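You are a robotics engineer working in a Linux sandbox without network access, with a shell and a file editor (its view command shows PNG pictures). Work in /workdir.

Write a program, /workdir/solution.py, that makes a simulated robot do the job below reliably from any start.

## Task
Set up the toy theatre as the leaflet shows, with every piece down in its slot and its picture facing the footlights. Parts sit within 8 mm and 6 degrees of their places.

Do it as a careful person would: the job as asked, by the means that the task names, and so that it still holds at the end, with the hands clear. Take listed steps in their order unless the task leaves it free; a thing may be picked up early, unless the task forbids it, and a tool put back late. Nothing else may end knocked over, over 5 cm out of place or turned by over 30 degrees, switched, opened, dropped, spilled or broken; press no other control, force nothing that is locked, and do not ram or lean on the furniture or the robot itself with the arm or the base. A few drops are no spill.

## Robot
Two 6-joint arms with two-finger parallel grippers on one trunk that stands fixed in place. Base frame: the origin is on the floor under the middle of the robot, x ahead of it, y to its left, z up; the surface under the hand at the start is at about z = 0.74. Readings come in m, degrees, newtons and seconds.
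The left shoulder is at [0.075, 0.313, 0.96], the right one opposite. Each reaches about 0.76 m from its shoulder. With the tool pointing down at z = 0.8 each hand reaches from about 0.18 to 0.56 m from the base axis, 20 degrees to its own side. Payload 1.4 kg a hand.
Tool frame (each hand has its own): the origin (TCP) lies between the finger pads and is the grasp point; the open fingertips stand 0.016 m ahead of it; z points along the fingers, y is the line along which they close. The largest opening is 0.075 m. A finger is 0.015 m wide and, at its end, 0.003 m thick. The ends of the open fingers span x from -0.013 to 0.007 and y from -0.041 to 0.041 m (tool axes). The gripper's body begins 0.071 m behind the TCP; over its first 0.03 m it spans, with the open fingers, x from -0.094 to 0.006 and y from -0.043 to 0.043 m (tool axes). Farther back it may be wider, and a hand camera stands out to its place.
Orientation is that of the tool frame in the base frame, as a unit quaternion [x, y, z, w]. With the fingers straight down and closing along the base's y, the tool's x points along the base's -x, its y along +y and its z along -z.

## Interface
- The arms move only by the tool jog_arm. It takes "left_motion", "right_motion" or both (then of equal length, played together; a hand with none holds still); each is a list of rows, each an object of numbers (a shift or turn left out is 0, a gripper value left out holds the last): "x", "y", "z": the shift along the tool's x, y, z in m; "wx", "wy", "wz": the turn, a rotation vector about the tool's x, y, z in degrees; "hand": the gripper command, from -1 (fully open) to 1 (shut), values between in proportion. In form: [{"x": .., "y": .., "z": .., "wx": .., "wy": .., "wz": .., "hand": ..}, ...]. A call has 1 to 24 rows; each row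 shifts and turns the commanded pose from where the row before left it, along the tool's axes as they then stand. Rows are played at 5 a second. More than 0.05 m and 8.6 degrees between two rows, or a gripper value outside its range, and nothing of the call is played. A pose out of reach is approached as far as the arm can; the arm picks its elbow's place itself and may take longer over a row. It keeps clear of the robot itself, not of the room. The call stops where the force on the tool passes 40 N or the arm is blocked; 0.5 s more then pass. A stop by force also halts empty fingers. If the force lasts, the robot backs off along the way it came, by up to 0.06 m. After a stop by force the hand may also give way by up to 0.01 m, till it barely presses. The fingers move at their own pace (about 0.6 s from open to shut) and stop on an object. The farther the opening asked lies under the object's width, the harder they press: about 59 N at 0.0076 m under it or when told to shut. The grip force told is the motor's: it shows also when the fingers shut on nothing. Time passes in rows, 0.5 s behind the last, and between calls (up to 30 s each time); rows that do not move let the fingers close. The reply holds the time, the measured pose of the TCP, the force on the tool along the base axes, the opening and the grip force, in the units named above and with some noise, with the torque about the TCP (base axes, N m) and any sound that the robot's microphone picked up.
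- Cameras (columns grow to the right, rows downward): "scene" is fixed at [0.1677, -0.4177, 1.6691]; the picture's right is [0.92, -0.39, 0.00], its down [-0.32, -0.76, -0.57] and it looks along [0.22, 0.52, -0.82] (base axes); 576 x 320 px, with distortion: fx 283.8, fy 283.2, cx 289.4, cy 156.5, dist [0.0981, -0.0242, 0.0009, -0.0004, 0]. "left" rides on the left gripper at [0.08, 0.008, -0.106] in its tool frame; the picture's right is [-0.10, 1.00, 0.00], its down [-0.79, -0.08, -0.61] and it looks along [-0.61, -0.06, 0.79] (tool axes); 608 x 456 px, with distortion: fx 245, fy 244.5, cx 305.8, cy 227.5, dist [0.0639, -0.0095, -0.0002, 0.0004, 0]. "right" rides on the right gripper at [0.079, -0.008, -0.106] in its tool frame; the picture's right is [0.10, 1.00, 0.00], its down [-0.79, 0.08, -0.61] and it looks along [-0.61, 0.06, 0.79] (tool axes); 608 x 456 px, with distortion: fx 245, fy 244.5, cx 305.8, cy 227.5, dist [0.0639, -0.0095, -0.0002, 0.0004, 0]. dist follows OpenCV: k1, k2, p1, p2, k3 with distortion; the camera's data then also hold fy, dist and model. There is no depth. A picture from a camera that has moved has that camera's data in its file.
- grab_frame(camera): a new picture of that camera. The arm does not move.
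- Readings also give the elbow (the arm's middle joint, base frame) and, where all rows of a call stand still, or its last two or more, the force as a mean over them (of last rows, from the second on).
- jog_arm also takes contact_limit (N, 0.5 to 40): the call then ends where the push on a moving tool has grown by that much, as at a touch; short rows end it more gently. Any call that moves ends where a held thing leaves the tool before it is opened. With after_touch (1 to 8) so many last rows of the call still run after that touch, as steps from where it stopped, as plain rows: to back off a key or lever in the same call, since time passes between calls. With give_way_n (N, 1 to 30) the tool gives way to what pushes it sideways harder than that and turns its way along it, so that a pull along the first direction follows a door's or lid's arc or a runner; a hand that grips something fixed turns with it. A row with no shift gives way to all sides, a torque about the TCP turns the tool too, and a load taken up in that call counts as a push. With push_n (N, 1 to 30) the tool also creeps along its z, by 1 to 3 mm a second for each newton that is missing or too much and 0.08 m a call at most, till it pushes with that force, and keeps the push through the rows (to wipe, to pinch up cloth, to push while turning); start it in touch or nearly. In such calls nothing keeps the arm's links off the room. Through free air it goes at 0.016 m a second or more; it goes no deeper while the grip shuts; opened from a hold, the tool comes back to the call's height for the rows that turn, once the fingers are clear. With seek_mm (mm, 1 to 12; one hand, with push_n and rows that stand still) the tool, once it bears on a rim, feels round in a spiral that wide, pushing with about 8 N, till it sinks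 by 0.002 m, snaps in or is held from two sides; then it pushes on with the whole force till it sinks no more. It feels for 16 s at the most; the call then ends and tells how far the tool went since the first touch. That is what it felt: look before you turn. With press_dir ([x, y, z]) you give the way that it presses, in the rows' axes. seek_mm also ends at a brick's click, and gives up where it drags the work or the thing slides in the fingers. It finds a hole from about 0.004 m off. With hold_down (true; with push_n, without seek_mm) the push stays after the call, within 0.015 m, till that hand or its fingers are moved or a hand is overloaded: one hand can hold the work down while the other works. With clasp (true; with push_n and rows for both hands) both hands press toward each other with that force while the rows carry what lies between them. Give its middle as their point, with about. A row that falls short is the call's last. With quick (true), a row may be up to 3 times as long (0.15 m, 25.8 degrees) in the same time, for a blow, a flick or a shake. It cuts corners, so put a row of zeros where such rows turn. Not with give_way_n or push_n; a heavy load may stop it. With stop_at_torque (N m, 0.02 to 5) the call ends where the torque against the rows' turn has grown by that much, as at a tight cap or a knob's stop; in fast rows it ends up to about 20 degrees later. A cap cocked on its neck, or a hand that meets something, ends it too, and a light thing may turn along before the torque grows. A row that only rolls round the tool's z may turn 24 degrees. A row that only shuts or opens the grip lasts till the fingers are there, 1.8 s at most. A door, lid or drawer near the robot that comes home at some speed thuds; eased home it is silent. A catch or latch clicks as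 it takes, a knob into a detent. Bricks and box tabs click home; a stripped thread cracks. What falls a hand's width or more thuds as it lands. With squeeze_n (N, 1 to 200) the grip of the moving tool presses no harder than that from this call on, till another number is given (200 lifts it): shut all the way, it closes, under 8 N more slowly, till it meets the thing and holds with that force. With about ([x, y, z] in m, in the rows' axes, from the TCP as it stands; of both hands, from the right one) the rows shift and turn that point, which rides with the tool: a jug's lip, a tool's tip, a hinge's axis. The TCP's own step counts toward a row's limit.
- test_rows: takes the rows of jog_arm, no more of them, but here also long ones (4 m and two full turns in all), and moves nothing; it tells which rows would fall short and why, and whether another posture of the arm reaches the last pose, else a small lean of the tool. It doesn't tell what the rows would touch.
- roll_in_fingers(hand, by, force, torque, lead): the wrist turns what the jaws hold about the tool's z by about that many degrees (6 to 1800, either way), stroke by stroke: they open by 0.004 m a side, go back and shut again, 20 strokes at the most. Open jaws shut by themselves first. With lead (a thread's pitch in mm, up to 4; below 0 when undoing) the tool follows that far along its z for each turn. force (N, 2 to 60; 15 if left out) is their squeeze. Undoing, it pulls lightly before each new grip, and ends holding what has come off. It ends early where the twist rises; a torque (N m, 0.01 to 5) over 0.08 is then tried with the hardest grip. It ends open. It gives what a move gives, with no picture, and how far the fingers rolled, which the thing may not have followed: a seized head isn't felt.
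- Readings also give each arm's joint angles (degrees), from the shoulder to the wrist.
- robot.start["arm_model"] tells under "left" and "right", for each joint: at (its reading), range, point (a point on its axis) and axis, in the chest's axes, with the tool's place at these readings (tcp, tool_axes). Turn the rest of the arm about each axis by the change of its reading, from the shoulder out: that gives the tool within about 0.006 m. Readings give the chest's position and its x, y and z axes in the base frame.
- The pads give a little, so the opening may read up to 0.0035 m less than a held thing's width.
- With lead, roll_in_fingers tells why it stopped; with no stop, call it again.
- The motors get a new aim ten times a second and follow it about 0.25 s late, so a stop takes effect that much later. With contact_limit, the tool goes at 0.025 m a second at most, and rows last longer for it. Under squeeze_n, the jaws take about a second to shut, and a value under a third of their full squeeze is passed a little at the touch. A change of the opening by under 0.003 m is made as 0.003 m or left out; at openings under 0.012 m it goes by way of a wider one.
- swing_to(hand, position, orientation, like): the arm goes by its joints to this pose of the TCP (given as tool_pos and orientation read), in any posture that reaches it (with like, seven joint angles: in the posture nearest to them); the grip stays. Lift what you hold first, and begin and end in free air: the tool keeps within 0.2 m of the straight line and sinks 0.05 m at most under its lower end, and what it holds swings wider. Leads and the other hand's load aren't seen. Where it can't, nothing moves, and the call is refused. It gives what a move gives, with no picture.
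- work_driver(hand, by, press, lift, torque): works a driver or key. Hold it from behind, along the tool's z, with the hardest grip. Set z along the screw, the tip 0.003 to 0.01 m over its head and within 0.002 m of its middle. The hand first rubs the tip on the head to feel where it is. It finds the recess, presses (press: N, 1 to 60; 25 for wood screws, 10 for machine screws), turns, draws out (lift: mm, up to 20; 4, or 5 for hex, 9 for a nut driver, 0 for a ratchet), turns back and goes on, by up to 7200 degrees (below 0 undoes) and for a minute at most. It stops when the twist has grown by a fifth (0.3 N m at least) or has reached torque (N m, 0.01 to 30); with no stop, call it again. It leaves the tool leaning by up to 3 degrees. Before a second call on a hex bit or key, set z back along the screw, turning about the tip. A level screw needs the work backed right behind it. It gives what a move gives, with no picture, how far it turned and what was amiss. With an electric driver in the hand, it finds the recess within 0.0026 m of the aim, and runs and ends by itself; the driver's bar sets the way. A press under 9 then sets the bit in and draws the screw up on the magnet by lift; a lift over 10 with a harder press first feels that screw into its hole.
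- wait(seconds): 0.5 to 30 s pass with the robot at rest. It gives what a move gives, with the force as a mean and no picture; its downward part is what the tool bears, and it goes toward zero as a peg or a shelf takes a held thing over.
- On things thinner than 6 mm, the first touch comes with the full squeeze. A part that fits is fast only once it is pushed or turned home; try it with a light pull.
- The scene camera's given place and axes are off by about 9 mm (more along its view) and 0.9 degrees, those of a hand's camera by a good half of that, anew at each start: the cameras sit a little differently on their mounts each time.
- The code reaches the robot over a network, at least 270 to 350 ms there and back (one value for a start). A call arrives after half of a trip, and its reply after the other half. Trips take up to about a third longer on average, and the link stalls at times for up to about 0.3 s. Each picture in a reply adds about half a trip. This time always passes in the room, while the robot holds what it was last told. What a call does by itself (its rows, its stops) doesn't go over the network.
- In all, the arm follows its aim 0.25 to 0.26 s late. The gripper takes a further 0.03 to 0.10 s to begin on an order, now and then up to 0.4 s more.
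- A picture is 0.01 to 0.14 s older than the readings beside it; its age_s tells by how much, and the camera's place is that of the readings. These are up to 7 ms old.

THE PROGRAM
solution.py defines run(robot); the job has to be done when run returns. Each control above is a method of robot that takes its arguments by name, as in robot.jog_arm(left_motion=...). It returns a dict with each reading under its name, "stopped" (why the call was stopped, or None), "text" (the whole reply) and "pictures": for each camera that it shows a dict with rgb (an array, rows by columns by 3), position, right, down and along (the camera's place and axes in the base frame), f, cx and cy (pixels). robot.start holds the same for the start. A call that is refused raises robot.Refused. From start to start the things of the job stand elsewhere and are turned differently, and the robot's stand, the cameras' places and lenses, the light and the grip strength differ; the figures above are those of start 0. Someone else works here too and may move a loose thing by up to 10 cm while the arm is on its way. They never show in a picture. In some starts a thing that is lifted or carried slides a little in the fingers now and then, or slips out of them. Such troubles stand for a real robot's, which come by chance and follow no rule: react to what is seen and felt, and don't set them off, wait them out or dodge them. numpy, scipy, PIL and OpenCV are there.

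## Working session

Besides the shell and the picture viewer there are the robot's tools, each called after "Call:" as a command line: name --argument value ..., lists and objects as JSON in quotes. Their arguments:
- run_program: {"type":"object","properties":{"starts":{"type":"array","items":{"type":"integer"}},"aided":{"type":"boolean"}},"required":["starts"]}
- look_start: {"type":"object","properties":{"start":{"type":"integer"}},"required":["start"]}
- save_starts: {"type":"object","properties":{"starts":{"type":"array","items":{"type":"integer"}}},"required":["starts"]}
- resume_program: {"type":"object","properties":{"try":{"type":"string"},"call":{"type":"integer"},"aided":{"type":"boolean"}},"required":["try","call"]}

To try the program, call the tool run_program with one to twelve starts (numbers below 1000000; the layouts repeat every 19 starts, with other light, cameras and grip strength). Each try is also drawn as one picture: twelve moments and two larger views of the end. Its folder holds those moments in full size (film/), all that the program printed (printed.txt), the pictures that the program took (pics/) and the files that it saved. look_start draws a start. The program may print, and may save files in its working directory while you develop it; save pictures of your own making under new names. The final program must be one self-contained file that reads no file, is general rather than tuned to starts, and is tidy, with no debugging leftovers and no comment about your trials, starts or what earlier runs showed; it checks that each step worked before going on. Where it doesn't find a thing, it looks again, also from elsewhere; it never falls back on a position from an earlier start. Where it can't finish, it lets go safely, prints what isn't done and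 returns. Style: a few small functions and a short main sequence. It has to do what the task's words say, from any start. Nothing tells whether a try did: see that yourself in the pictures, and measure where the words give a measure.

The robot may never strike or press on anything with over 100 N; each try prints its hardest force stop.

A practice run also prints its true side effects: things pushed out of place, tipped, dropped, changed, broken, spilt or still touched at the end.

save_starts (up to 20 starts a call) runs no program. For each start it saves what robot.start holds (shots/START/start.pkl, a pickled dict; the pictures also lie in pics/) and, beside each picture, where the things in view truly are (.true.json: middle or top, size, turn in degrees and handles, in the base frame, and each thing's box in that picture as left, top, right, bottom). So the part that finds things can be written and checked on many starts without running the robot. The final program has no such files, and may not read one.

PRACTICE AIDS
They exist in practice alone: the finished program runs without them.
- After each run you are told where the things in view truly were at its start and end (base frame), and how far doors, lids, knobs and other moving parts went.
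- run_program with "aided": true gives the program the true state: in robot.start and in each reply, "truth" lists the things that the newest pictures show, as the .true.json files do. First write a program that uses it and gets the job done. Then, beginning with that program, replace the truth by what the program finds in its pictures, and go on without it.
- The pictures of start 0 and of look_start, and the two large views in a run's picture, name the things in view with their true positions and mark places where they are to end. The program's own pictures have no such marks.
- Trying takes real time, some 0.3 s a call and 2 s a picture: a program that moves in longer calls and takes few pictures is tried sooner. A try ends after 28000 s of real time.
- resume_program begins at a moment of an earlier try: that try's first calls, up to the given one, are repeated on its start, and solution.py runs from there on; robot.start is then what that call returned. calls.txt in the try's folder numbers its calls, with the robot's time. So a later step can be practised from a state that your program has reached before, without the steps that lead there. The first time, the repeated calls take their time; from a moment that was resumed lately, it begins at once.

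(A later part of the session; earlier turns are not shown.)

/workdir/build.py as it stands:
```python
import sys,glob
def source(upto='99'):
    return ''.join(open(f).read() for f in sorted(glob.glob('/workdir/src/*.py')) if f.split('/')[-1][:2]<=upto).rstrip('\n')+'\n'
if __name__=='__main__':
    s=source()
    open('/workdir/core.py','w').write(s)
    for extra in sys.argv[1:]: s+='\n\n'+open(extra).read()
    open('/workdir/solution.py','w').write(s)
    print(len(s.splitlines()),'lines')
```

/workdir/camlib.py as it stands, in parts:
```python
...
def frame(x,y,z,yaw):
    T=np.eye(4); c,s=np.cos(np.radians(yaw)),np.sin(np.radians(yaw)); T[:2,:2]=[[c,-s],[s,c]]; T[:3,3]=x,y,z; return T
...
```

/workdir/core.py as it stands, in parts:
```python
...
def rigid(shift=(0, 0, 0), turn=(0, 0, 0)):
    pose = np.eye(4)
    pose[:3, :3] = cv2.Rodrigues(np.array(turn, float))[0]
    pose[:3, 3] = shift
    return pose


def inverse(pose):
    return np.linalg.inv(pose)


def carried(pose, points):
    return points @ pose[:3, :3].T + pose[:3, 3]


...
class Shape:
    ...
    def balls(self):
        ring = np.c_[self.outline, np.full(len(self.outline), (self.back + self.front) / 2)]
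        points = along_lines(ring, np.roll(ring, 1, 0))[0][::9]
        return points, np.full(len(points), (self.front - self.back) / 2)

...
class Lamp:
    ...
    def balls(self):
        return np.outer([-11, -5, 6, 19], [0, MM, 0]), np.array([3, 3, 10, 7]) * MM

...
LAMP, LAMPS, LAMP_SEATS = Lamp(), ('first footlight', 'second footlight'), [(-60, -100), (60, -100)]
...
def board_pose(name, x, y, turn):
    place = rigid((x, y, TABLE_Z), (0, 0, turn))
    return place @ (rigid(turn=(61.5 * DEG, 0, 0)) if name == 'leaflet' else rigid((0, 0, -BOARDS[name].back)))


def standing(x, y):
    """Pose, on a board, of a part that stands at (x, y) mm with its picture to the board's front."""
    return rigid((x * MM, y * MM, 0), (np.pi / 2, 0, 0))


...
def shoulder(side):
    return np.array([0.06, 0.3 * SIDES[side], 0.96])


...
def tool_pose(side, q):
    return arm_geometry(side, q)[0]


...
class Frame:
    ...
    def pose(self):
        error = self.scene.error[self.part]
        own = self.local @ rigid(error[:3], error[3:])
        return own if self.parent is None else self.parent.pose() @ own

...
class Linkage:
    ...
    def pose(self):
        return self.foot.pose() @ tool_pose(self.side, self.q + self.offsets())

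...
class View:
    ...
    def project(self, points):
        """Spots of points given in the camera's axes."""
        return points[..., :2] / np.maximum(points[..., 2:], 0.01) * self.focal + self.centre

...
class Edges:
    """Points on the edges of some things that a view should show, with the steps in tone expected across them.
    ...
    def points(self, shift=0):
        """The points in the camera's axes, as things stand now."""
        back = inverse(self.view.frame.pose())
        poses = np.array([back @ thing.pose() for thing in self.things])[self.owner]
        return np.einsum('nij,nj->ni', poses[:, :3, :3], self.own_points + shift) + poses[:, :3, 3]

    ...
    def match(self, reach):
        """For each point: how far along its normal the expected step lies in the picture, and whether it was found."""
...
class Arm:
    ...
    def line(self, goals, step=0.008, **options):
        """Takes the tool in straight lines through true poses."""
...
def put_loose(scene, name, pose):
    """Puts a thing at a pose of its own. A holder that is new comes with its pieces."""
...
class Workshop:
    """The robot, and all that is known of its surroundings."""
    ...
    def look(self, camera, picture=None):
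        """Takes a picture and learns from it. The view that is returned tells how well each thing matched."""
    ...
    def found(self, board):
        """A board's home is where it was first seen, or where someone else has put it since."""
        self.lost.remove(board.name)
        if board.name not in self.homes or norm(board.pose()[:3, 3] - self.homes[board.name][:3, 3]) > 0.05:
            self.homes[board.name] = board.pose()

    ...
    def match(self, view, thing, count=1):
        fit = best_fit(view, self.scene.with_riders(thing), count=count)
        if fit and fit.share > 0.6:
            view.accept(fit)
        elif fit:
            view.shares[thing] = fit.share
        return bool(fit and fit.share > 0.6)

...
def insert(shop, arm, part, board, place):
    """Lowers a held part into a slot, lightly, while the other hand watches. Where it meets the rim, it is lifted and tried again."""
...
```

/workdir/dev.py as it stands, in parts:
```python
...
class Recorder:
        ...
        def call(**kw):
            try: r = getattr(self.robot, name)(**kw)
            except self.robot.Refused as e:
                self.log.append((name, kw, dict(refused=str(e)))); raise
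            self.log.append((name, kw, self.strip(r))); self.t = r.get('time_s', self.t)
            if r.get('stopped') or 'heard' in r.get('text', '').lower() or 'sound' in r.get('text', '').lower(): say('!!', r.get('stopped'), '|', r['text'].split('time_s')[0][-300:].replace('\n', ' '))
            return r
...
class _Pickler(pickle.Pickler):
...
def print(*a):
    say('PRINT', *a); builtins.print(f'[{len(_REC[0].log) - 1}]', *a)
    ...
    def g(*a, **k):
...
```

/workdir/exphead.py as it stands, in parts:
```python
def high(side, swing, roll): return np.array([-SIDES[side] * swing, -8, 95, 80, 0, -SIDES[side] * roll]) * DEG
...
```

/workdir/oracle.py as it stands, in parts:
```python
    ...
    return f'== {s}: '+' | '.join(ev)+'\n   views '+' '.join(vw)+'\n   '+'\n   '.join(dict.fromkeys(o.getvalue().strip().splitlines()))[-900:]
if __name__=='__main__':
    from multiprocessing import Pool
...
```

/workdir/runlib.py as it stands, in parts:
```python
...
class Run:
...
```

```bash
cd /workdir && mv tmp/replay/snaps.pkl runs/012_start0/ && df -h . | tail -1 && cat > tmp/a1.py <<'E'
import sys; sys.path.insert(0,'/workdir')
import core as g, numpy as np
from runlib import Run
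np.set_printoptions(linewidth=200,suppress=True,precision=2,formatter={'float':lambda x:f'{x:6.2f}'})
R=Run(sys.argv[1]); a,b=map(int,sys.argv[2:4])
for m in R.moves:
    if a<=m['n']<=b:
        D=g.DEG; want=m['postures'][-1]; prev=m['postures'][-2] if len(m['postures'])>1 else m['q0']
        e=(g.tool_pose(m['side'],m['q'])-g.tool_pose(m['side'],want))[:3,3]*1000
        print(m['n'],m['side'][0],'F' if m['free'] else '-','move',(want-m['q0'])/D,'lead',(m['aim']-want)/D,'miss',(m['q']-want)/D,e)
E
python3 tmp/a1.py 012 199 260
```

```text
/dev/vda        252G  2.1G   80G   3% /
200 l F move [-24.11  14.67 -57.96  71.70 -11.86 103.02] lead [ -0.46   0.43  -0.27  -0.37  -0.57   0.38] miss [  0.08   0.38  -0.11  -0.27  -0.25   0.58] [  1.51   0.12  -1.79]
202 r F move [  0.70   1.60  -0.09   0.55   1.46  -1.61] lead [  0.01   0.58  -0.40  -0.12   0.08  -0.73] miss [ -0.04   0.07  -0.42   0.06  -0.26  -0.13] [  1.25   1.01   2.09]
205 r - move [  0.09   1.54   1.72  -3.38   0.34   0.26] lead [ -0.00   0.55  -0.32  -0.17   0.21   0.19] miss [ -0.05  -0.72  -0.71   0.26  -0.20  -0.07] [  2.22   3.29  10.34]
207 r - move [ -0.01  -0.69  -0.32   1.00   0.00  -0.02] lead [ -0.19  -0.69  -0.19  -0.16  -0.11  -0.31] miss [ -0.13   0.44   0.05  -0.51  -0.09  -0.44] [  1.33  -0.15  -3.42]
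210 r - move [  0.06   0.48   1.45  -1.24   0.50   0.46] lead [ -0.05   0.55  -0.32  -0.17   0.21   0.19] miss [ -0.06  -0.81  -0.32   0.28  -0.14  -0.07] [  1.59   1.74   8.98]
212 r - move [ -0.02  -0.75  -0.34   1.08   0.00  -0.02] lead [ -0.20  -0.69  -0.19  -0.16  -0.11  -0.31] miss [ -0.08   0.74  -1.13   0.31  -0.01   0.03] [  1.63   2.07  -1.14]
215 r - move [ -0.07   0.20   2.94  -2.59   0.36  -0.03] lead [ -0.30   0.55  -0.32  -0.17   0.21  -0.35] miss [ -0.07  -0.36  -1.01   0.40  -0.52  -0.27] [  2.94   3.14   9.21]
217 r - move [ -0.01  -0.68  -0.29   0.96   0.00  -0.02] lead [ -0.19  -0.69  -0.19  -0.16  -0.11  -0.30] miss [ -0.11   0.58  -0.91   0.62  -0.10  -0.01] [  1.43   0.34  -0.98]
220 r - move [  0.30   1.03   1.24  -1.65   0.73   0.62] lead [  0.03   0.55  -0.32  -0.17   0.21   0.19] miss [ -0.06  -0.56  -0.92   0.15   0.03  -0.07] [  2.34   4.39   9.57]
222 r - move [ -0.01  -0.73  -0.33   1.05   0.00  -0.02] lead [ -0.20  -0.69  -0.19  -0.16  -0.11  -0.31] miss [ -0.19   0.64  -1.00   0.96  -0.00  -0.08] [  1.63  -0.64  -1.68]
225 r - move [  0.31   0.14   2.99  -2.53   0.06   0.28] lead [  0.03   0.55  -0.32  -0.17   0.08   0.19] miss [ -0.07  -0.51  -0.94   0.15   0.19  -0.20] [  2.21   4.68   8.89]
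227 r - move [ -0.02  -0.75  -0.34   1.07   0.00  -0.02] lead [ -0.20  -0.69  -0.19  -0.16  -0.11  -0.31] miss [ -0.22   0.53  -0.14  -0.51   0.00  -0.42] [  2.12   0.06  -3.49]
230 r - move [ -0.04   1.03   1.31  -1.47   0.08   0.22] lead [ -0.25   0.55  -0.32  -0.17   0.15   0.19] miss [ -0.04  -0.90  -0.35  -0.07   0.08   0.17] [  1.64   3.22   9.80]
232 r - move [ -0.02  -0.79  -0.35   1.12   0.00  -0.02] lead [ -0.20  -0.69  -0.19  -0.16  -0.11  -0.32] miss [ -0.00   0.55   0.22  -0.27   0.00  -0.10] [ -0.48  -1.13  -5.84]
235 r - move [  0.11   0.16   1.95  -1.32  -0.14   0.17] lead [  0.03   0.55  -0.32  -0.17  -0.49   0.19] miss [  0.07  -0.75  -0.30   0.03  -0.14  -0.02] [  0.73   2.98   8.56]
237 r - move [ -0.02  -0.76  -0.32   1.07   0.00  -0.02] lead [ -0.20  -0.69  -0.19  -0.16  -0.11  -0.31] miss [ -0.10   0.37   0.65  -0.31  -0.00  -0.30] [ -0.28  -2.94  -6.27]
240 r - move [  0.29   2.50  -2.73   0.70   0.10   0.57] lead [  0.03   0.55  -0.32  -0.17   0.21   0.19] miss [ -0.02  -0.78  -0.31   0.42  -0.18  -0.44] [  1.17   1.71   8.60]
242 r - move [ -0.02  -0.74  -0.33   1.06   0.00  -0.02] lead [ -0.20  -0.69  -0.19  -0.16  -0.11  -0.31] miss [ -0.19   0.38  -0.11   0.12  -0.03  -0.16] [  1.32  -1.54  -2.90]
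244 l F move [ 26.39 -48.35  12.18  22.00  53.86 -54.29] lead [ -0.12  -1.13   0.53  -0.11   0.27  -0.78] miss [ -0.20  -0.52   0.33  -0.51  -0.00  -0.60] [  0.90  -1.06   0.91]
245 r F move [  0.03  -2.56   0.72  -0.88  -0.90   1.31] lead [ -0.11  -0.69  -0.32  -0.17  -0.49   0.19] miss [ -0.10   0.14  -0.12  -0.08   0.29  -0.28] [  0.63   0.51  -1.21]
247 l F move [-23.82  36.00   4.80 -33.92 -55.70  49.22] lead [ -0.38   0.48   0.25   0.12  -0.33   0.31] miss [  0.00  -0.02  -0.21   0.54   0.30  -0.24] [ -0.72   0.57   0.31]
249 r F move [  0.13   0.97   0.71   1.35   1.04  -0.41] lead [  0.05   0.51  -0.26  -0.13   0.16  -0.59] miss [ -0.15  -0.52  -0.31  -0.12   0.21  -0.73] [  1.95   2.49   6.00]
252 r - move [  0.12   2.30   1.03  -2.38  -0.38   0.66] lead [  0.10   0.67  -0.15  -0.11  -0.64   0.49] miss [  0.01  -0.83  -0.05  -0.15  -0.28  -0.17] [  1.28   2.07   8.55]
254 r - move [ -0.02  -0.77  -0.34   1.09   0.00  -0.02] lead [ -0.13  -0.65  -0.10  -0.09  -0.26  -0.02] miss [ -0.19   0.46   0.11  -0.56  -0.10  -0.09] [  1.71  -0.94  -3.83]
257 r - move [  0.16   1.13   0.19  -0.29   0.38   0.13] lead [  0.10   0.67  -0.15  -0.11   0.05   0.49] miss [  0.05  -0.76  -0.17   1.14  -0.26  -0.05] [ -0.35  -0.83   7.06]
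259 r - move [ -0.02  -1.11  -0.50   1.59   0.01  -0.03] lead [ -0.14  -0.65  -0.10  -0.09  -0.26  -0.06] miss [ -0.14   0.18   0.36  -0.50  -0.11  -0.13] [  1.08  -1.35  -2.66]
```

```bash
cd /workdir && cat > tmp/a2.py <<'E'
import sys; sys.path.insert(0,'/workdir')
import core as g, numpy as np
from runlib import Run
import cv2
D=g.DEG
R=Run(sys.argv[1])
W,H=600,230
im=np.full((H*6,W*2,3),255,np.uint8)
for si,side in enumerate(('left','right')):
    M=[m for m in R.moves if m['side']==side]
    for j in range(6):
        ox,oy=si*W,j*H+H//2
        cv2.line(im,(ox,oy),(ox+W,oy),(180,180,180)); cv2.line(im,(ox,oy+H//2),(ox+W,oy+H//2),(0,0,0))
        for v in (-1,1): cv2.line(im,(ox,oy+v*65),(ox+W,oy+v*65),(220,220,220))
        cv2.putText(im,f'{side} j{j}',(ox+4,oy-95),0,.5,(0,0,0))
        for i,m in enumerate(M):
            P=np.vstack([m['q0'],m['postures']]); last=(P[-1]-P[-2])[j]/D; moved=(m['q']-m['q0'])[j]/D
            short=(m['aim']-m['q'])[j]/D
            col=(200,0,0) if last>0.05 else (0,0,220) if last<-0.05 else (0,160,0)
            fast=np.abs(P[-1]-P[0]).max()>8*D
            c=(int(ox+5+i*(W-10)/len(M)),int(oy-short*65))
            if abs(moved)<0.1: cv2.drawMarker(im,c,col,cv2.MARKER_TILTED_CROSS,5)
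            else: cv2.circle(im,c,3,col,1 if fast else -1)
cv2.imwrite('/workdir/tmp/m.png',im)
E
python3 tmp/a2.py 012
```

```text
(no output)
```

View /workdir/tmp/m.png

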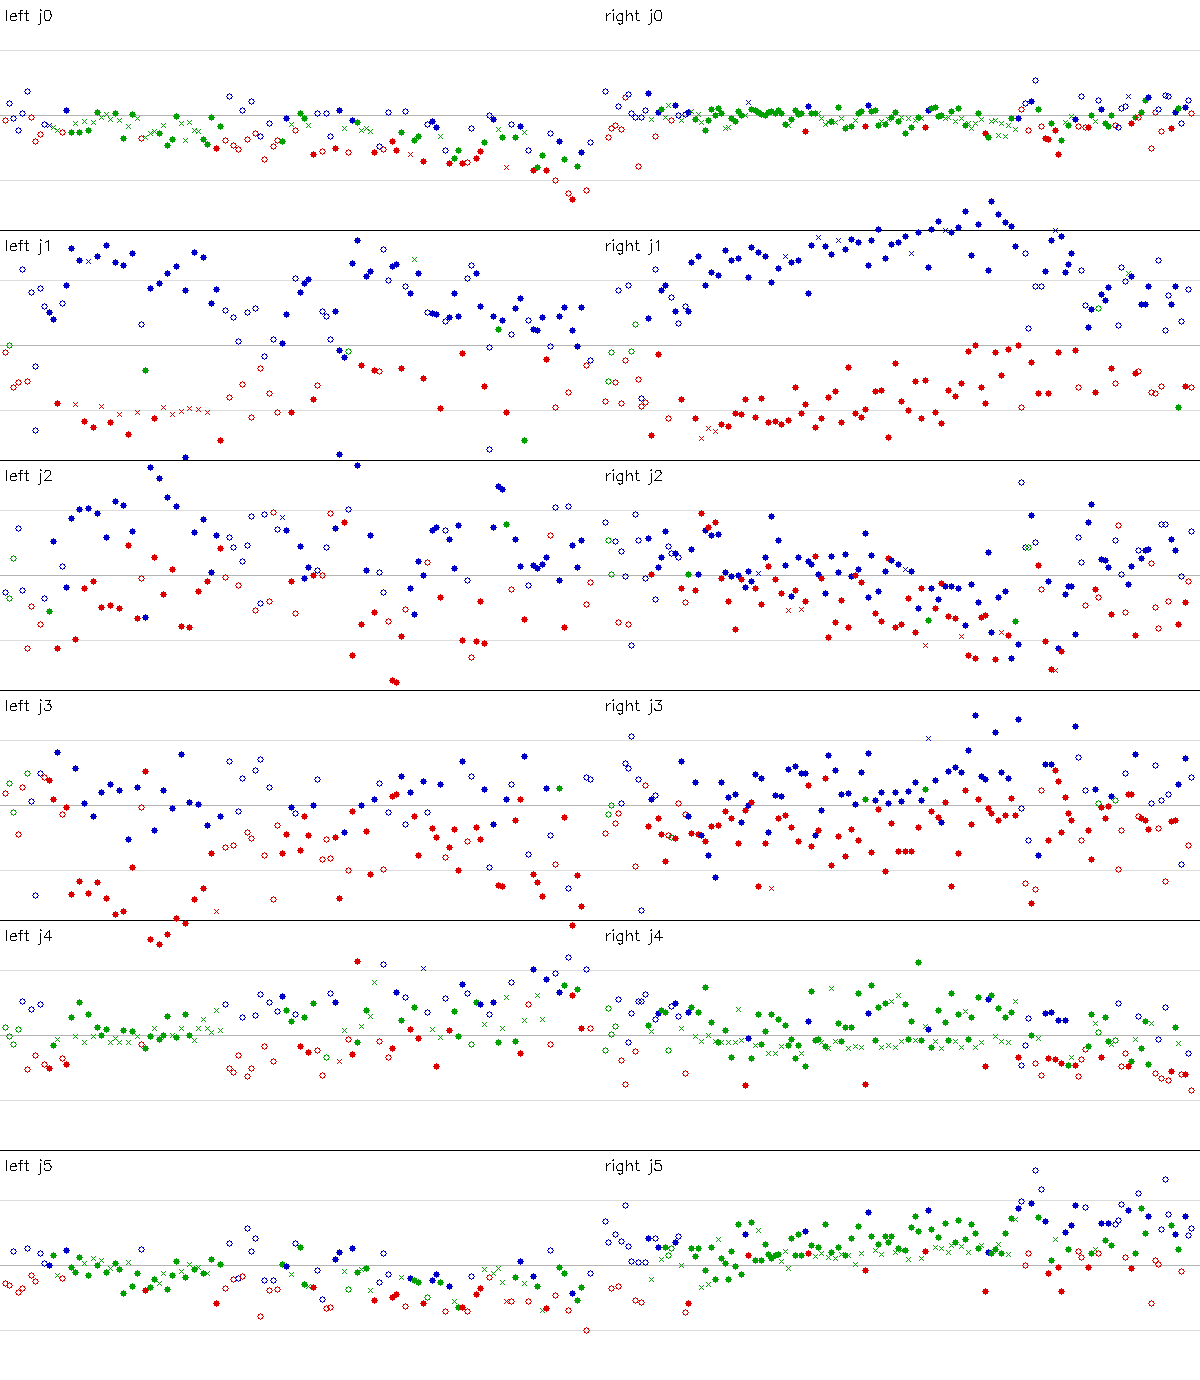

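```bash
cd /workdir && cat > tmp/zoom.py <<'E'
"""python3 tmp/zoom.py RUN NAME call... : crops round a thing, raw and with its edges as they stood before the look."""
import sys; sys.path.insert(0,'/workdir')
import numpy as np, cv2, build
from runlib import Run
C={}; exec(compile(build.source(),'core.py','exec'),C); globals().update(C)
def crop(view,thing,good=None,edges=None,S=420):
    pts=view.project(carried(inverse(view.frame.pose())@thing.pose(),thing.shape.balls()[0])); c=(pts.min(0)+pts.max(0))/2; h=max(np.ptp(pts,axis=0).max()*.6,38); k=S/(2*h)
    M=np.array([[k,0,S/2-k*c[0]],[0,k,S/2-k*c[1]]]); raw=cv2.warpAffine(np.uint8(np.clip(view.rgb,0,255)),M,(S,S),flags=cv2.INTER_CUBIC)
    im=np.uint8(raw*(0.6+0.4*cv2.warpAffine(view.clear,M,(S,S))[...,None]))
    e=edges or Edges(view,[thing])
    if len(e):
        if good is None: sh,found=e.match(3); good=found&(np.abs(sh)<1.3)
        for s,g_,w,pl in zip(view.project(e.points()),good,e.weights,e.plain):
            p=M@np.r_[s,1]; cv2.circle(im,(int(p[0]),int(p[1])),1+int(2*w),(0,255,0) if g_ else (255,0,255),1 if pl else -1)
    return np.vstack([raw,im])
if __name__=='__main__':
    R=Run(sys.argv[1]); out=[]
    for i in map(int,sys.argv[3:]):
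        shop,cam,pic=R.shop(i,C); thing=shop.things[next(n for n in shop.things if n.startswith(sys.argv[2]))]
        view=shop.look(cam,pic); im=crop(view,thing); cv2.putText(im,f'{i} {cam} {view.shares.get(thing,-1):.2f}',(4,16),0,.55,(255,255,0),1); out.append(im)
    cv2.imwrite('/workdir/tmp/m.jpg',np.hstack(out)[...,::-1])
E
python3 tmp/zoom.py 012 first 51 57 62 106
```

```text
(no output)
```

View /workdir/tmp/m.jpg

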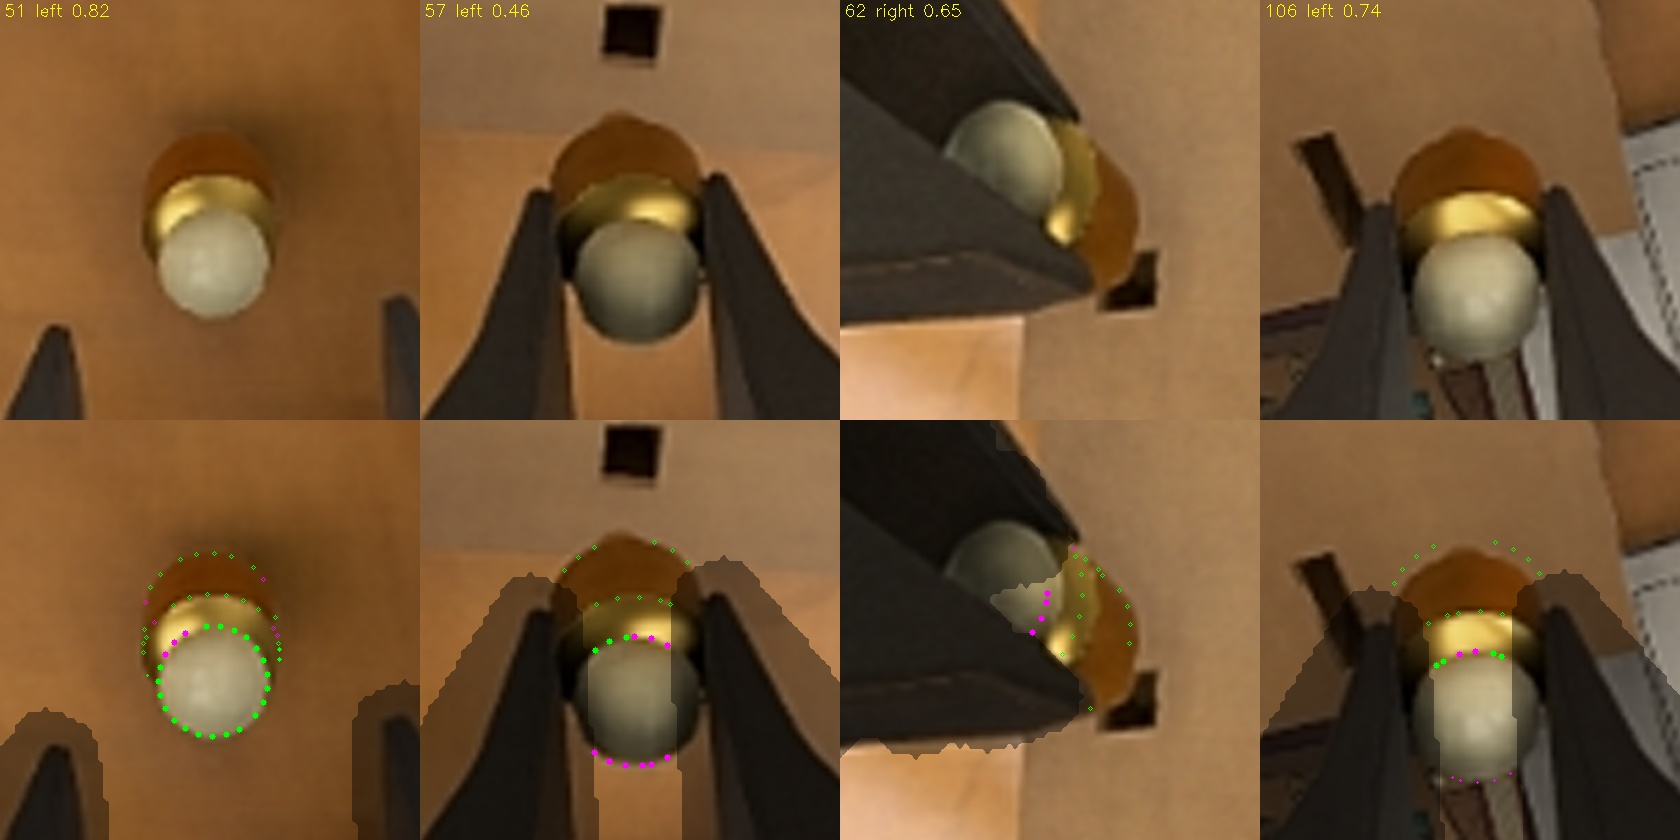

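```bash
cd /workdir && python3 tmp/zoom.py 012 ship 501 509 526 528 && cp tmp/m.jpg tmp/m1.jpg && python3 tmp/zoom.py 012 first 162 186 476 529
```

```text
(no output)
```

View /workdir/tmp/m1.jpg

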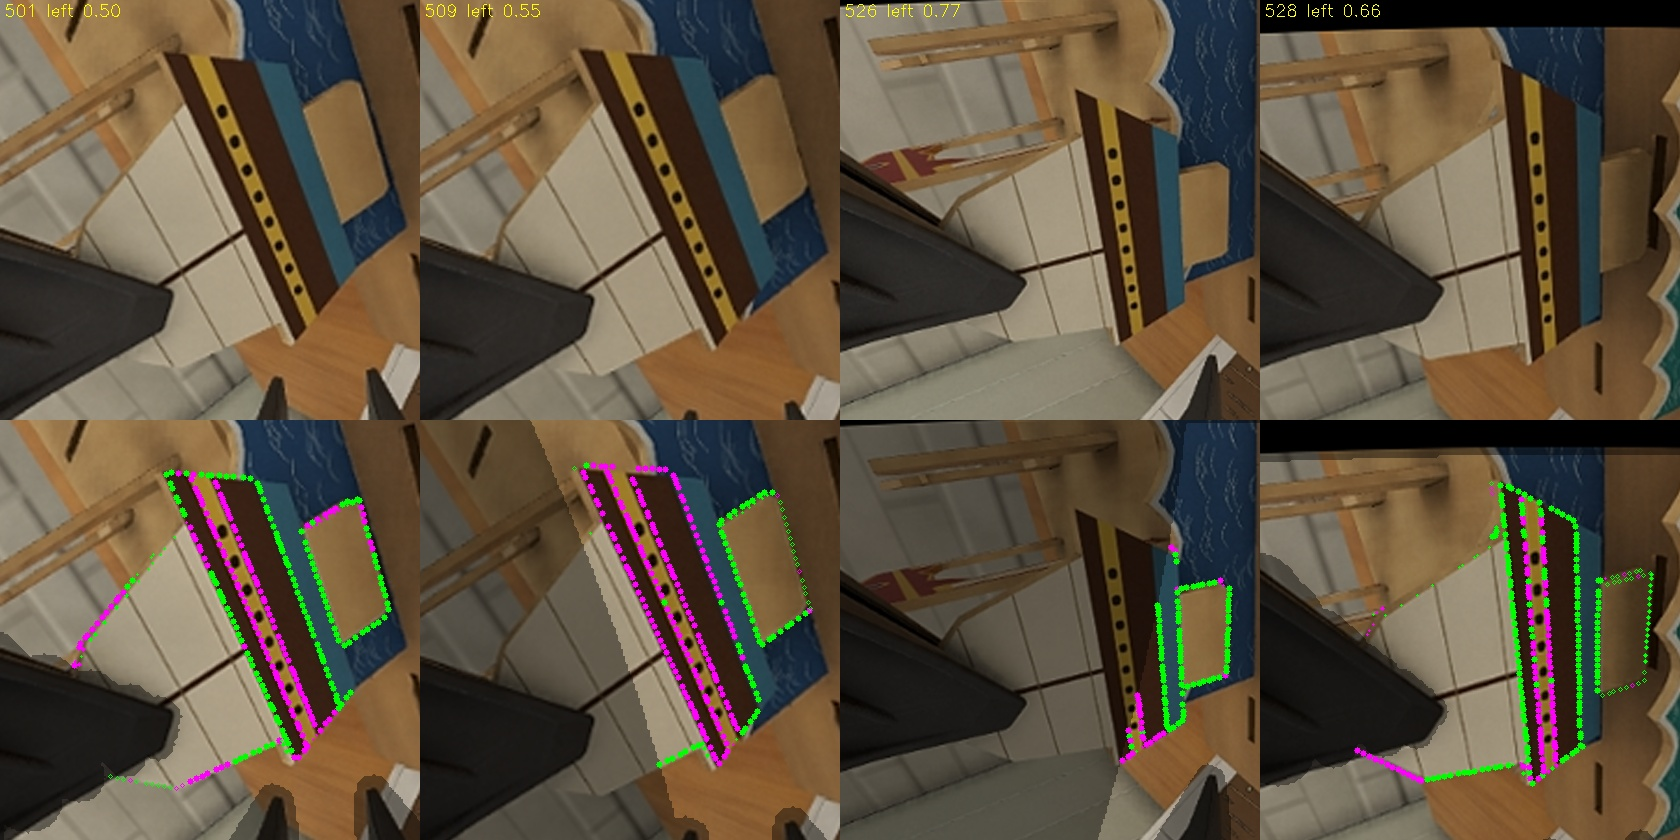

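View /workdir/tmp/m.jpg

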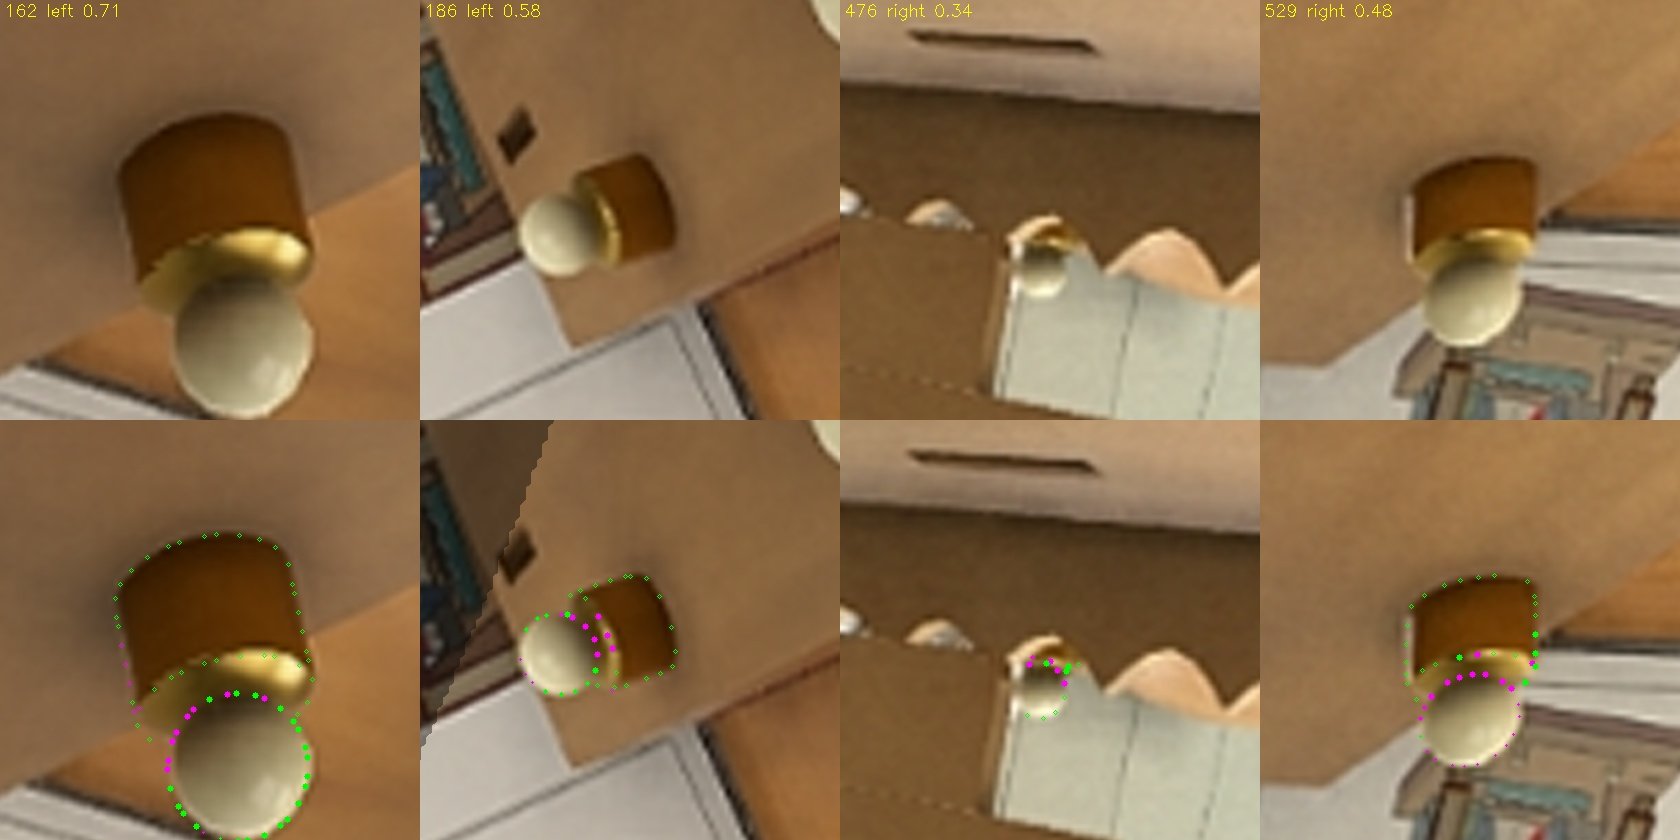

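```bash
cd /workdir && cat > tmp/rect.py <<'E'
"""python3 tmp/rect.py RUN NAME:call ... : the front of a piece, rectified, with the drawing over it."""
import sys; sys.path.insert(0,'/workdir')
import numpy as np, cv2, build
from runlib import Run
C={}; exec(compile(build.source(),'core.py','exec'),C); globals().update(C)
R=Run(sys.argv[1]); out=[]; K=float(sys.argv[2])
for a in sys.argv[3:]:
    name,i=a.split(':'); i=int(i)
    shop,cam,pic=R.shop(i,C); thing=shop.things[next(n for n in shop.things if n.startswith(name))]
    view=shop.look(cam,pic); sh=thing.shape
    x0,y1=sh.low[0]*1000-8,sh.high[1]*1000+6; w,h=int((sh.high[0]*1000+8-x0)*K),int((y1+28)*K)
    X,Y=np.meshgrid(x0+np.arange(w)/K,y1-np.arange(h)/K)
    P=np.stack([X,Y,0*X+2.5],-1)/1000
    S=view.project(carried(inverse(view.frame.pose())@thing.pose(),P)).astype(np.float32)
    im=np.uint8(np.clip(cv2.remap(view.rgb,S[...,0],S[...,1],cv2.INTER_CUBIC)*1.3,0,255))
    for p in sh.edge_points[sh.edge_points[:,2]>0][::2]*1000: cv2.circle(im,(int((p[0]-x0)*K),int((y1-p[1])*K)),1,(0,255,0),-1)
    for y in range(-20,int(y1),10): cv2.line(im,(0,int((y1-y)*K)),(10,int((y1-y)*K)),(255,255,0)); cv2.putText(im,str(y),(12,int((y1-y)*K)+4),0,.35,(255,255,0))
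    for x in range(int(x0/10)*10,int(sh.high[0]*1000+8),10): cv2.line(im,(int((x-x0)*K),0),(int((x-x0)*K),10),(255,255,0)); cv2.putText(im,str(x),(int((x-x0)*K)-8,22),0,.35,(255,255,0))
    cv2.putText(im,f'{a} {view.shares.get(thing,-1):.2f}',(40,h-8),0,.5,(255,255,255)); out.append(im)
H=max(i.shape[0] for i in out)
cv2.imwrite('/workdir/tmp/m.jpg',np.hstack([np.pad(i,((H-i.shape[0],0),(0,4),(0,0))) for i in out])[...,::-1],[1,92])
E
python3 tmp/rect.py 012 6 ship:501 ship:528 ship:531 && cp tmp/m.jpg tmp/m1.jpg && python3 tmp/rect.py 012 5.5 castle:551 light:606 tree:627 cliff:651
```

```text
(no output)
```

View /workdir/tmp/m1.jpg

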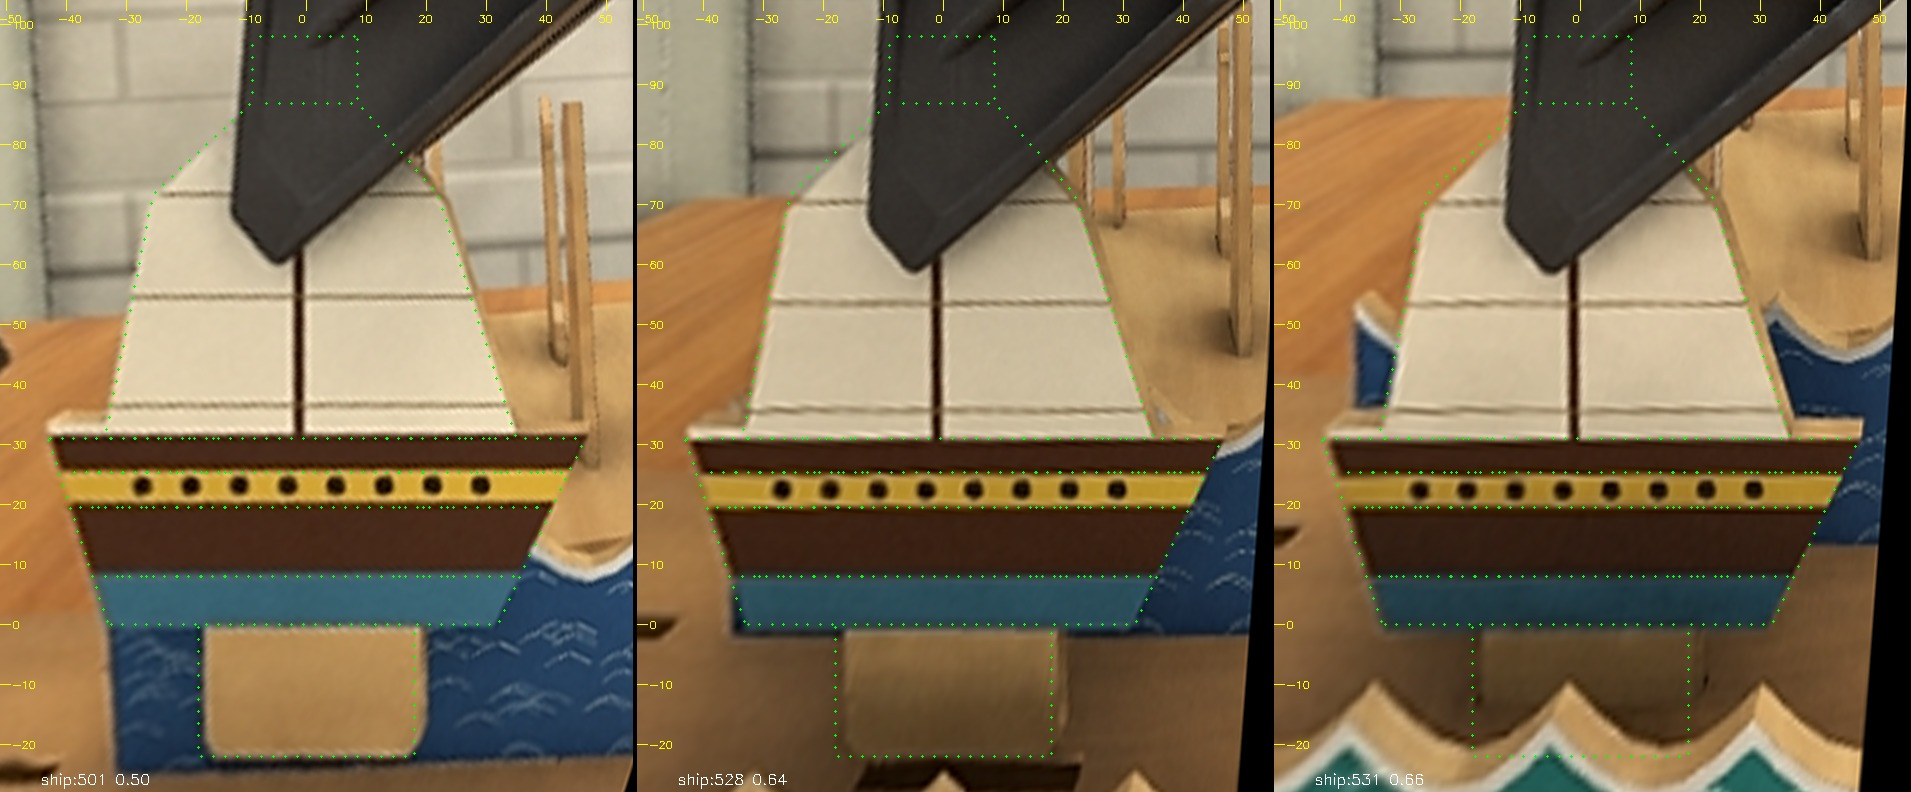

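View /workdir/tmp/m.jpg

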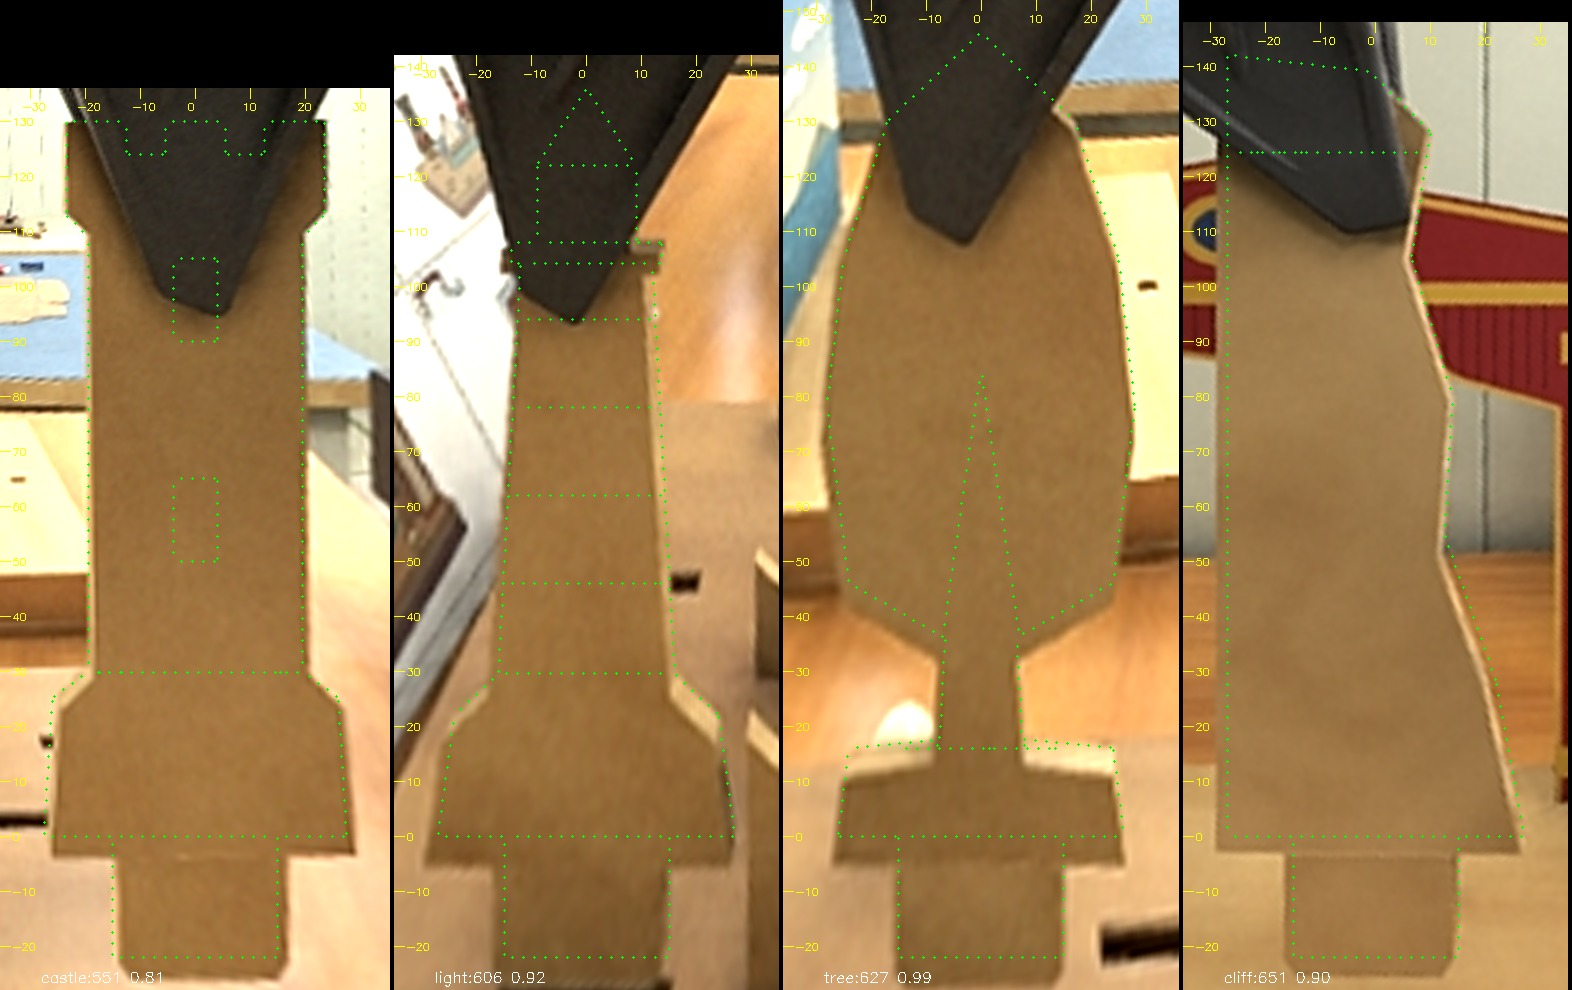

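```bash
cd /workdir && cat tmp/d4.py; python3 - <<'E'
import json
for s in range(19):
    T={}
    for c in ('scene','left','right'):
        for x in json.load(open(f'shots/{s}/pics/000_{c}.true.json'))['things']: T[x['name'],tuple(x['centre'])]=x
    print(s,[(x['name'].split()[-1][:4],*[round(v*1000) for v in x['centre'][:(3 if 'foot' in x['name'] else 2)]],x['yaw']) for x in T.values() if any(k in x['name'] for k in ('foot','holder','stage'))])
print(x)
E
```

```text
import sys; sys.path.insert(0,'/workdir')
import build; open('/workdir/core.py','w').write(build.source())
from core import *
import pickle,json,time
exec(open('/workdir/t_vis1.py').read().split('def make')[0].split('from camlib import camT')[1])
exec('class R'+open('/workdir/t_feas.py').read().split('class R')[1].split('GR=')[0])
np.set_printoptions(linewidth=250, suppress=True, precision=1)
if __name__=='__main__':
    shop=shop_for(0); part=Part('lighthouse',CUTOUTS['lighthouse'].seat)
    t=time.time(); M=part.all_handover_costs; print(time.time()-t,np.isfinite(M).mean())
    tk=taking_costs(shop,part,shop.things['lighthouse'].pose()); se=seating_costs(shop,part)
    d=lambda i:(np.round(part.grips[i][:2,3]*1000),round(np.arctan2(part.grips[i][0,2],-part.grips[i][1,2])/DEG),part.grips[i][2,1])
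    print(np.isfinite(tk).sum(1),np.isfinite(se).sum(1))
    print([d(i) for i in np.flatnonzero(np.isfinite(tk[1]))][::4])
    print([d(i) for i in np.flatnonzero(np.isfinite(se[0]))][::4])
0 [('stag', 435, 128, 174.0), ('foot', 547, 300, 760, 51.0), ('foot', 499, -60, 760, -116.0), ('hold', 357, -180, -85.0), ('hold', 429, 501, -98.0)]
1 [('stag', 488, 144, -87.0), ('foot', 302, 157, 760, 131.0), ('foot', 600, -244, 760, -136.0), ('hold', 399, -199, -82.0), ('hold', 467, 492, -113.0)]
2 [('stag', 447, -47, -92.0), ('foot', 597, 70, 760, 112.0), ('foot', 262, -196, 760, 4.0), ('hold', 453, 282, -86.0), ('hold', 456, -382, -108.0)]
3 [('stag', 496, 95, -4.0), ('foot', 315, 301, 760, 94.0), ('foot', 318, -291, 760, -179.0), ('hold', 432, -202, -85.0), ('hold', 558, 389, -88.0)]
4 [('stag', 408, 58, -94.0), ('foot', 563, 364, 760, -67.0), ('foot', 267, -262, 760, 16.0), ('hold', 353, 402, -106.0), ('hold', 462, -281, -74.0)]
5 [('stag', 425, 0, -85.0), ('foot', 248, -161, 760, 13.0), ('hold', 368, 334, -78.0), ('hold', 353, -352, -80.0)]
6 [('stag', 401, -2, -89.0), ('foot', 557, 238, 760, 28.0), ('foot', 260, -327, 760, 87.0), ('hold', 378, 353, -98.0), ('hold', 467, -339, -78.0)]
7 [('stag', 511, -59, -87.0), ('foot', 340, 319, 760, 0.0), ('foot', 325, -189, 760, 88.0), ('hold', 498, 283, -101.0), ('hold', 451, -405, -86.0)]
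8 [('stag', 509, 148, -172.0), ('foot', 294, 159, 760, -9.0), ('foot', 601, -81, 760, 166.0), ('hold', 415, -192, -90.0), ('hold', 411, 491, -88.0)]
9 [('stag', 444, 63, -88.0), ('foot', 580, 268, 760, -91.0), ('foot', 275, -56, 760, 0.0), ('hold', 405, 402, -79.0), ('hold', 458, -284, -106.0)]
10 [('stag', 394, 112, 1.0), ('foot', 328, 467, 760, -24.0), ('foot', 602, -170, 760, -38.0), ('hold', 476, 405, -87.0), ('hold', 423, -168, -91.0)]
11 [('stag', 464, -1, 6.0), ('foot', 282, 519, 749, 24.0), ('foot', 572, -375, 760, 68.0), ('hold', 331, 304, -80.0), ('hold', 380, -324, -74.0)]
12 [('stag', 464, 102, -90.0), ('foot', 301, 169, 760, -113.0), ('foot', 312, -73, 760, -128.0), ('hold', 369, 432, -100.0), ('hold', 527, -251, -112.0)]
13 [('stag', 347, -36, -89.0), ('foot', 203, 364, 760, 157.0), ('foot', 217, -355, 760, 63.0), ('hold', 315, 280, -97.0), ('hold', 391, -370, -79.0)]
14 [('stag', 410, 65, 176.0), ('foot', 320, 291, 760, -70.0), ('foot', 650, -228, 760, 12.0), ('hold', 508, 391, -100.0), ('hold', 445, -279, -82.0)]
15 [('stag', 409, 156, -93.0), ('foot', 235, 507, 749, 108.0), ('foot', 585, 43, 760, 34.0), ('hold', 370, -187, -103.0), ('hold', 389, 496, -78.0)]
16 [('stag', 437, 59, -87.0), ('foot', 336, 526, 760, -162.0), ('foot', 520, -224, 760, -34.0), ('hold', 386, 387, -75.0), ('hold', 350, -299, -81.0)]
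17 [('stag', 475, 50, -90.0), ('foot', 292, 232, 760, -174.0), ('foot', 324, -70, 760, -168.0), ('hold', 503, 367, -85.0), ('hold', 480, -288, -109.0)]
18 [('stag', 381, 95, -89.0), ('foot', 451, 300, 760, -43.0), ('foot', 257, -87, 760, 58.0), ('hold', 333, 432, -91.0), ('hold', 447, -220, -79.0)]
{'name': 'scenery holder', 'centre': [0.447, -0.22, 0.756], 'size': [0.275, 0.22, 0.032], 'yaw': -79.0, 'tilt': 0, 'foot_top_z': [0.74, 0.772], 'box': [350, 180, 548, 291]}
```

```bash
cd /workdir && cat > truthlib.py <<'E'
"""A workshop filled from the truth of a saved start (planning tests)."""
import pickle, json, numpy as np
from types import SimpleNamespace
def things_of(s):
    T={}
    for c in ('scene','left','right'):
        for x in json.load(open(f'/workdir/shots/{s}/pics/000_{c}.true.json'))['things']: T[x['name'],tuple(x['centre'])]=x
    return list(T.values())
def fill(g,shop,s,lamp_turn=0):
    T=things_of(s)
    for x in T:
        name={'theatre stage':'stage','scenery holder':'left holder' if x['centre'][1]>0 else 'right holder'}.get(x['name'])
        if name: shop.found(g.put_loose(shop.scene,name,g.board_pose(name,*x['centre'][:2],x['yaw']*g.DEG)))
    L=[x for x in T if 'foot' in x['name']]
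    if len(L)<2: L.append(dict(centre=[.6,.3,.76]))
    for n,x in zip(g.LAMPS,L):
        c=x['centre']
        g.put_loose(shop.scene,n,g.rigid((c[0],c[1],g.TABLE_Z+g.LAMP.PEG),(np.pi/2,0,0)) if c[2]>.757 else g.rigid(c,(0,0,(x['yaw']+lamp_turn)*g.DEG))@g.rigid((0,-.006,0)))
def shop_for(g,s,**k):
    start=pickle.load(open(f'/workdir/shots/{s}/start.pkl','rb'))
    shop=g.Workshop(SimpleNamespace(start=start))
    for c in ('scene','left','right'): shop.look(c,start['pictures'][c])
    leaflet=shop.things['leaflet'].pose() if 'leaflet' in shop.things else None
    shop=g.Workshop(SimpleNamespace(start=start)); fill(g,shop,s,**k)
    if leaflet is not None: shop.found(g.put_loose(shop.scene,'leaflet',leaflet))
    return shop
E
cat > tmp/top.py <<'E'
import sys; sys.path.insert(0,'/workdir')
import core as g, numpy as np, cv2, truthlib
def top(shop,title):
    im=np.full((420,760,3),255,np.uint8); P=lambda p:np.int32(np.c_[380-p[:,1]*560,450-p[:,0]*560])
    for t in shop.things.values():
        sh=t.shape
        if sh is g.LAMP:
            for p,r in zip(*sh.balls()): cv2.circle(im,tuple(map(int,P(g.carried(t.pose(),p[None]))[0])),int(r*560),(0,0,255),1)
        else:
            for z in (sh.front,sh.back): cv2.polylines(im,[P(g.carried(t.pose(),np.c_[sh.outline,np.full(len(sh.outline),z)]))],True,(0,0,0) if t.name in g.BOARDS else (200,100,0))
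    for x,y in g.LAMP_SEATS: cv2.circle(im,tuple(map(int,P((shop.things['stage'].pose()@g.standing(x,y))[None,:3,3])[0])),3,(0,160,0),-1)
    for s in g.SIDES: cv2.circle(im,tuple(map(int,P(g.shoulder(s)[None])[0])),6,(0,0,0),-1)
    cv2.line(im,(156,369),(604,369),(100,100,100)); cv2.putText(im,title,(5,20),0,.7,(0,0,0)); return im
if __name__=='__main__':
    ims=[top(truthlib.shop_for(g,int(s)),s) for s in sys.argv[1:]]
    cv2.imwrite('/workdir/tmp/m.png',np.vstack([np.hstack(ims[i:i+2]) for i in range(0,len(ims),2)]))
E
python3 tmp/top.py 3 8 11 15 18 7
```

```text
(no output)
```

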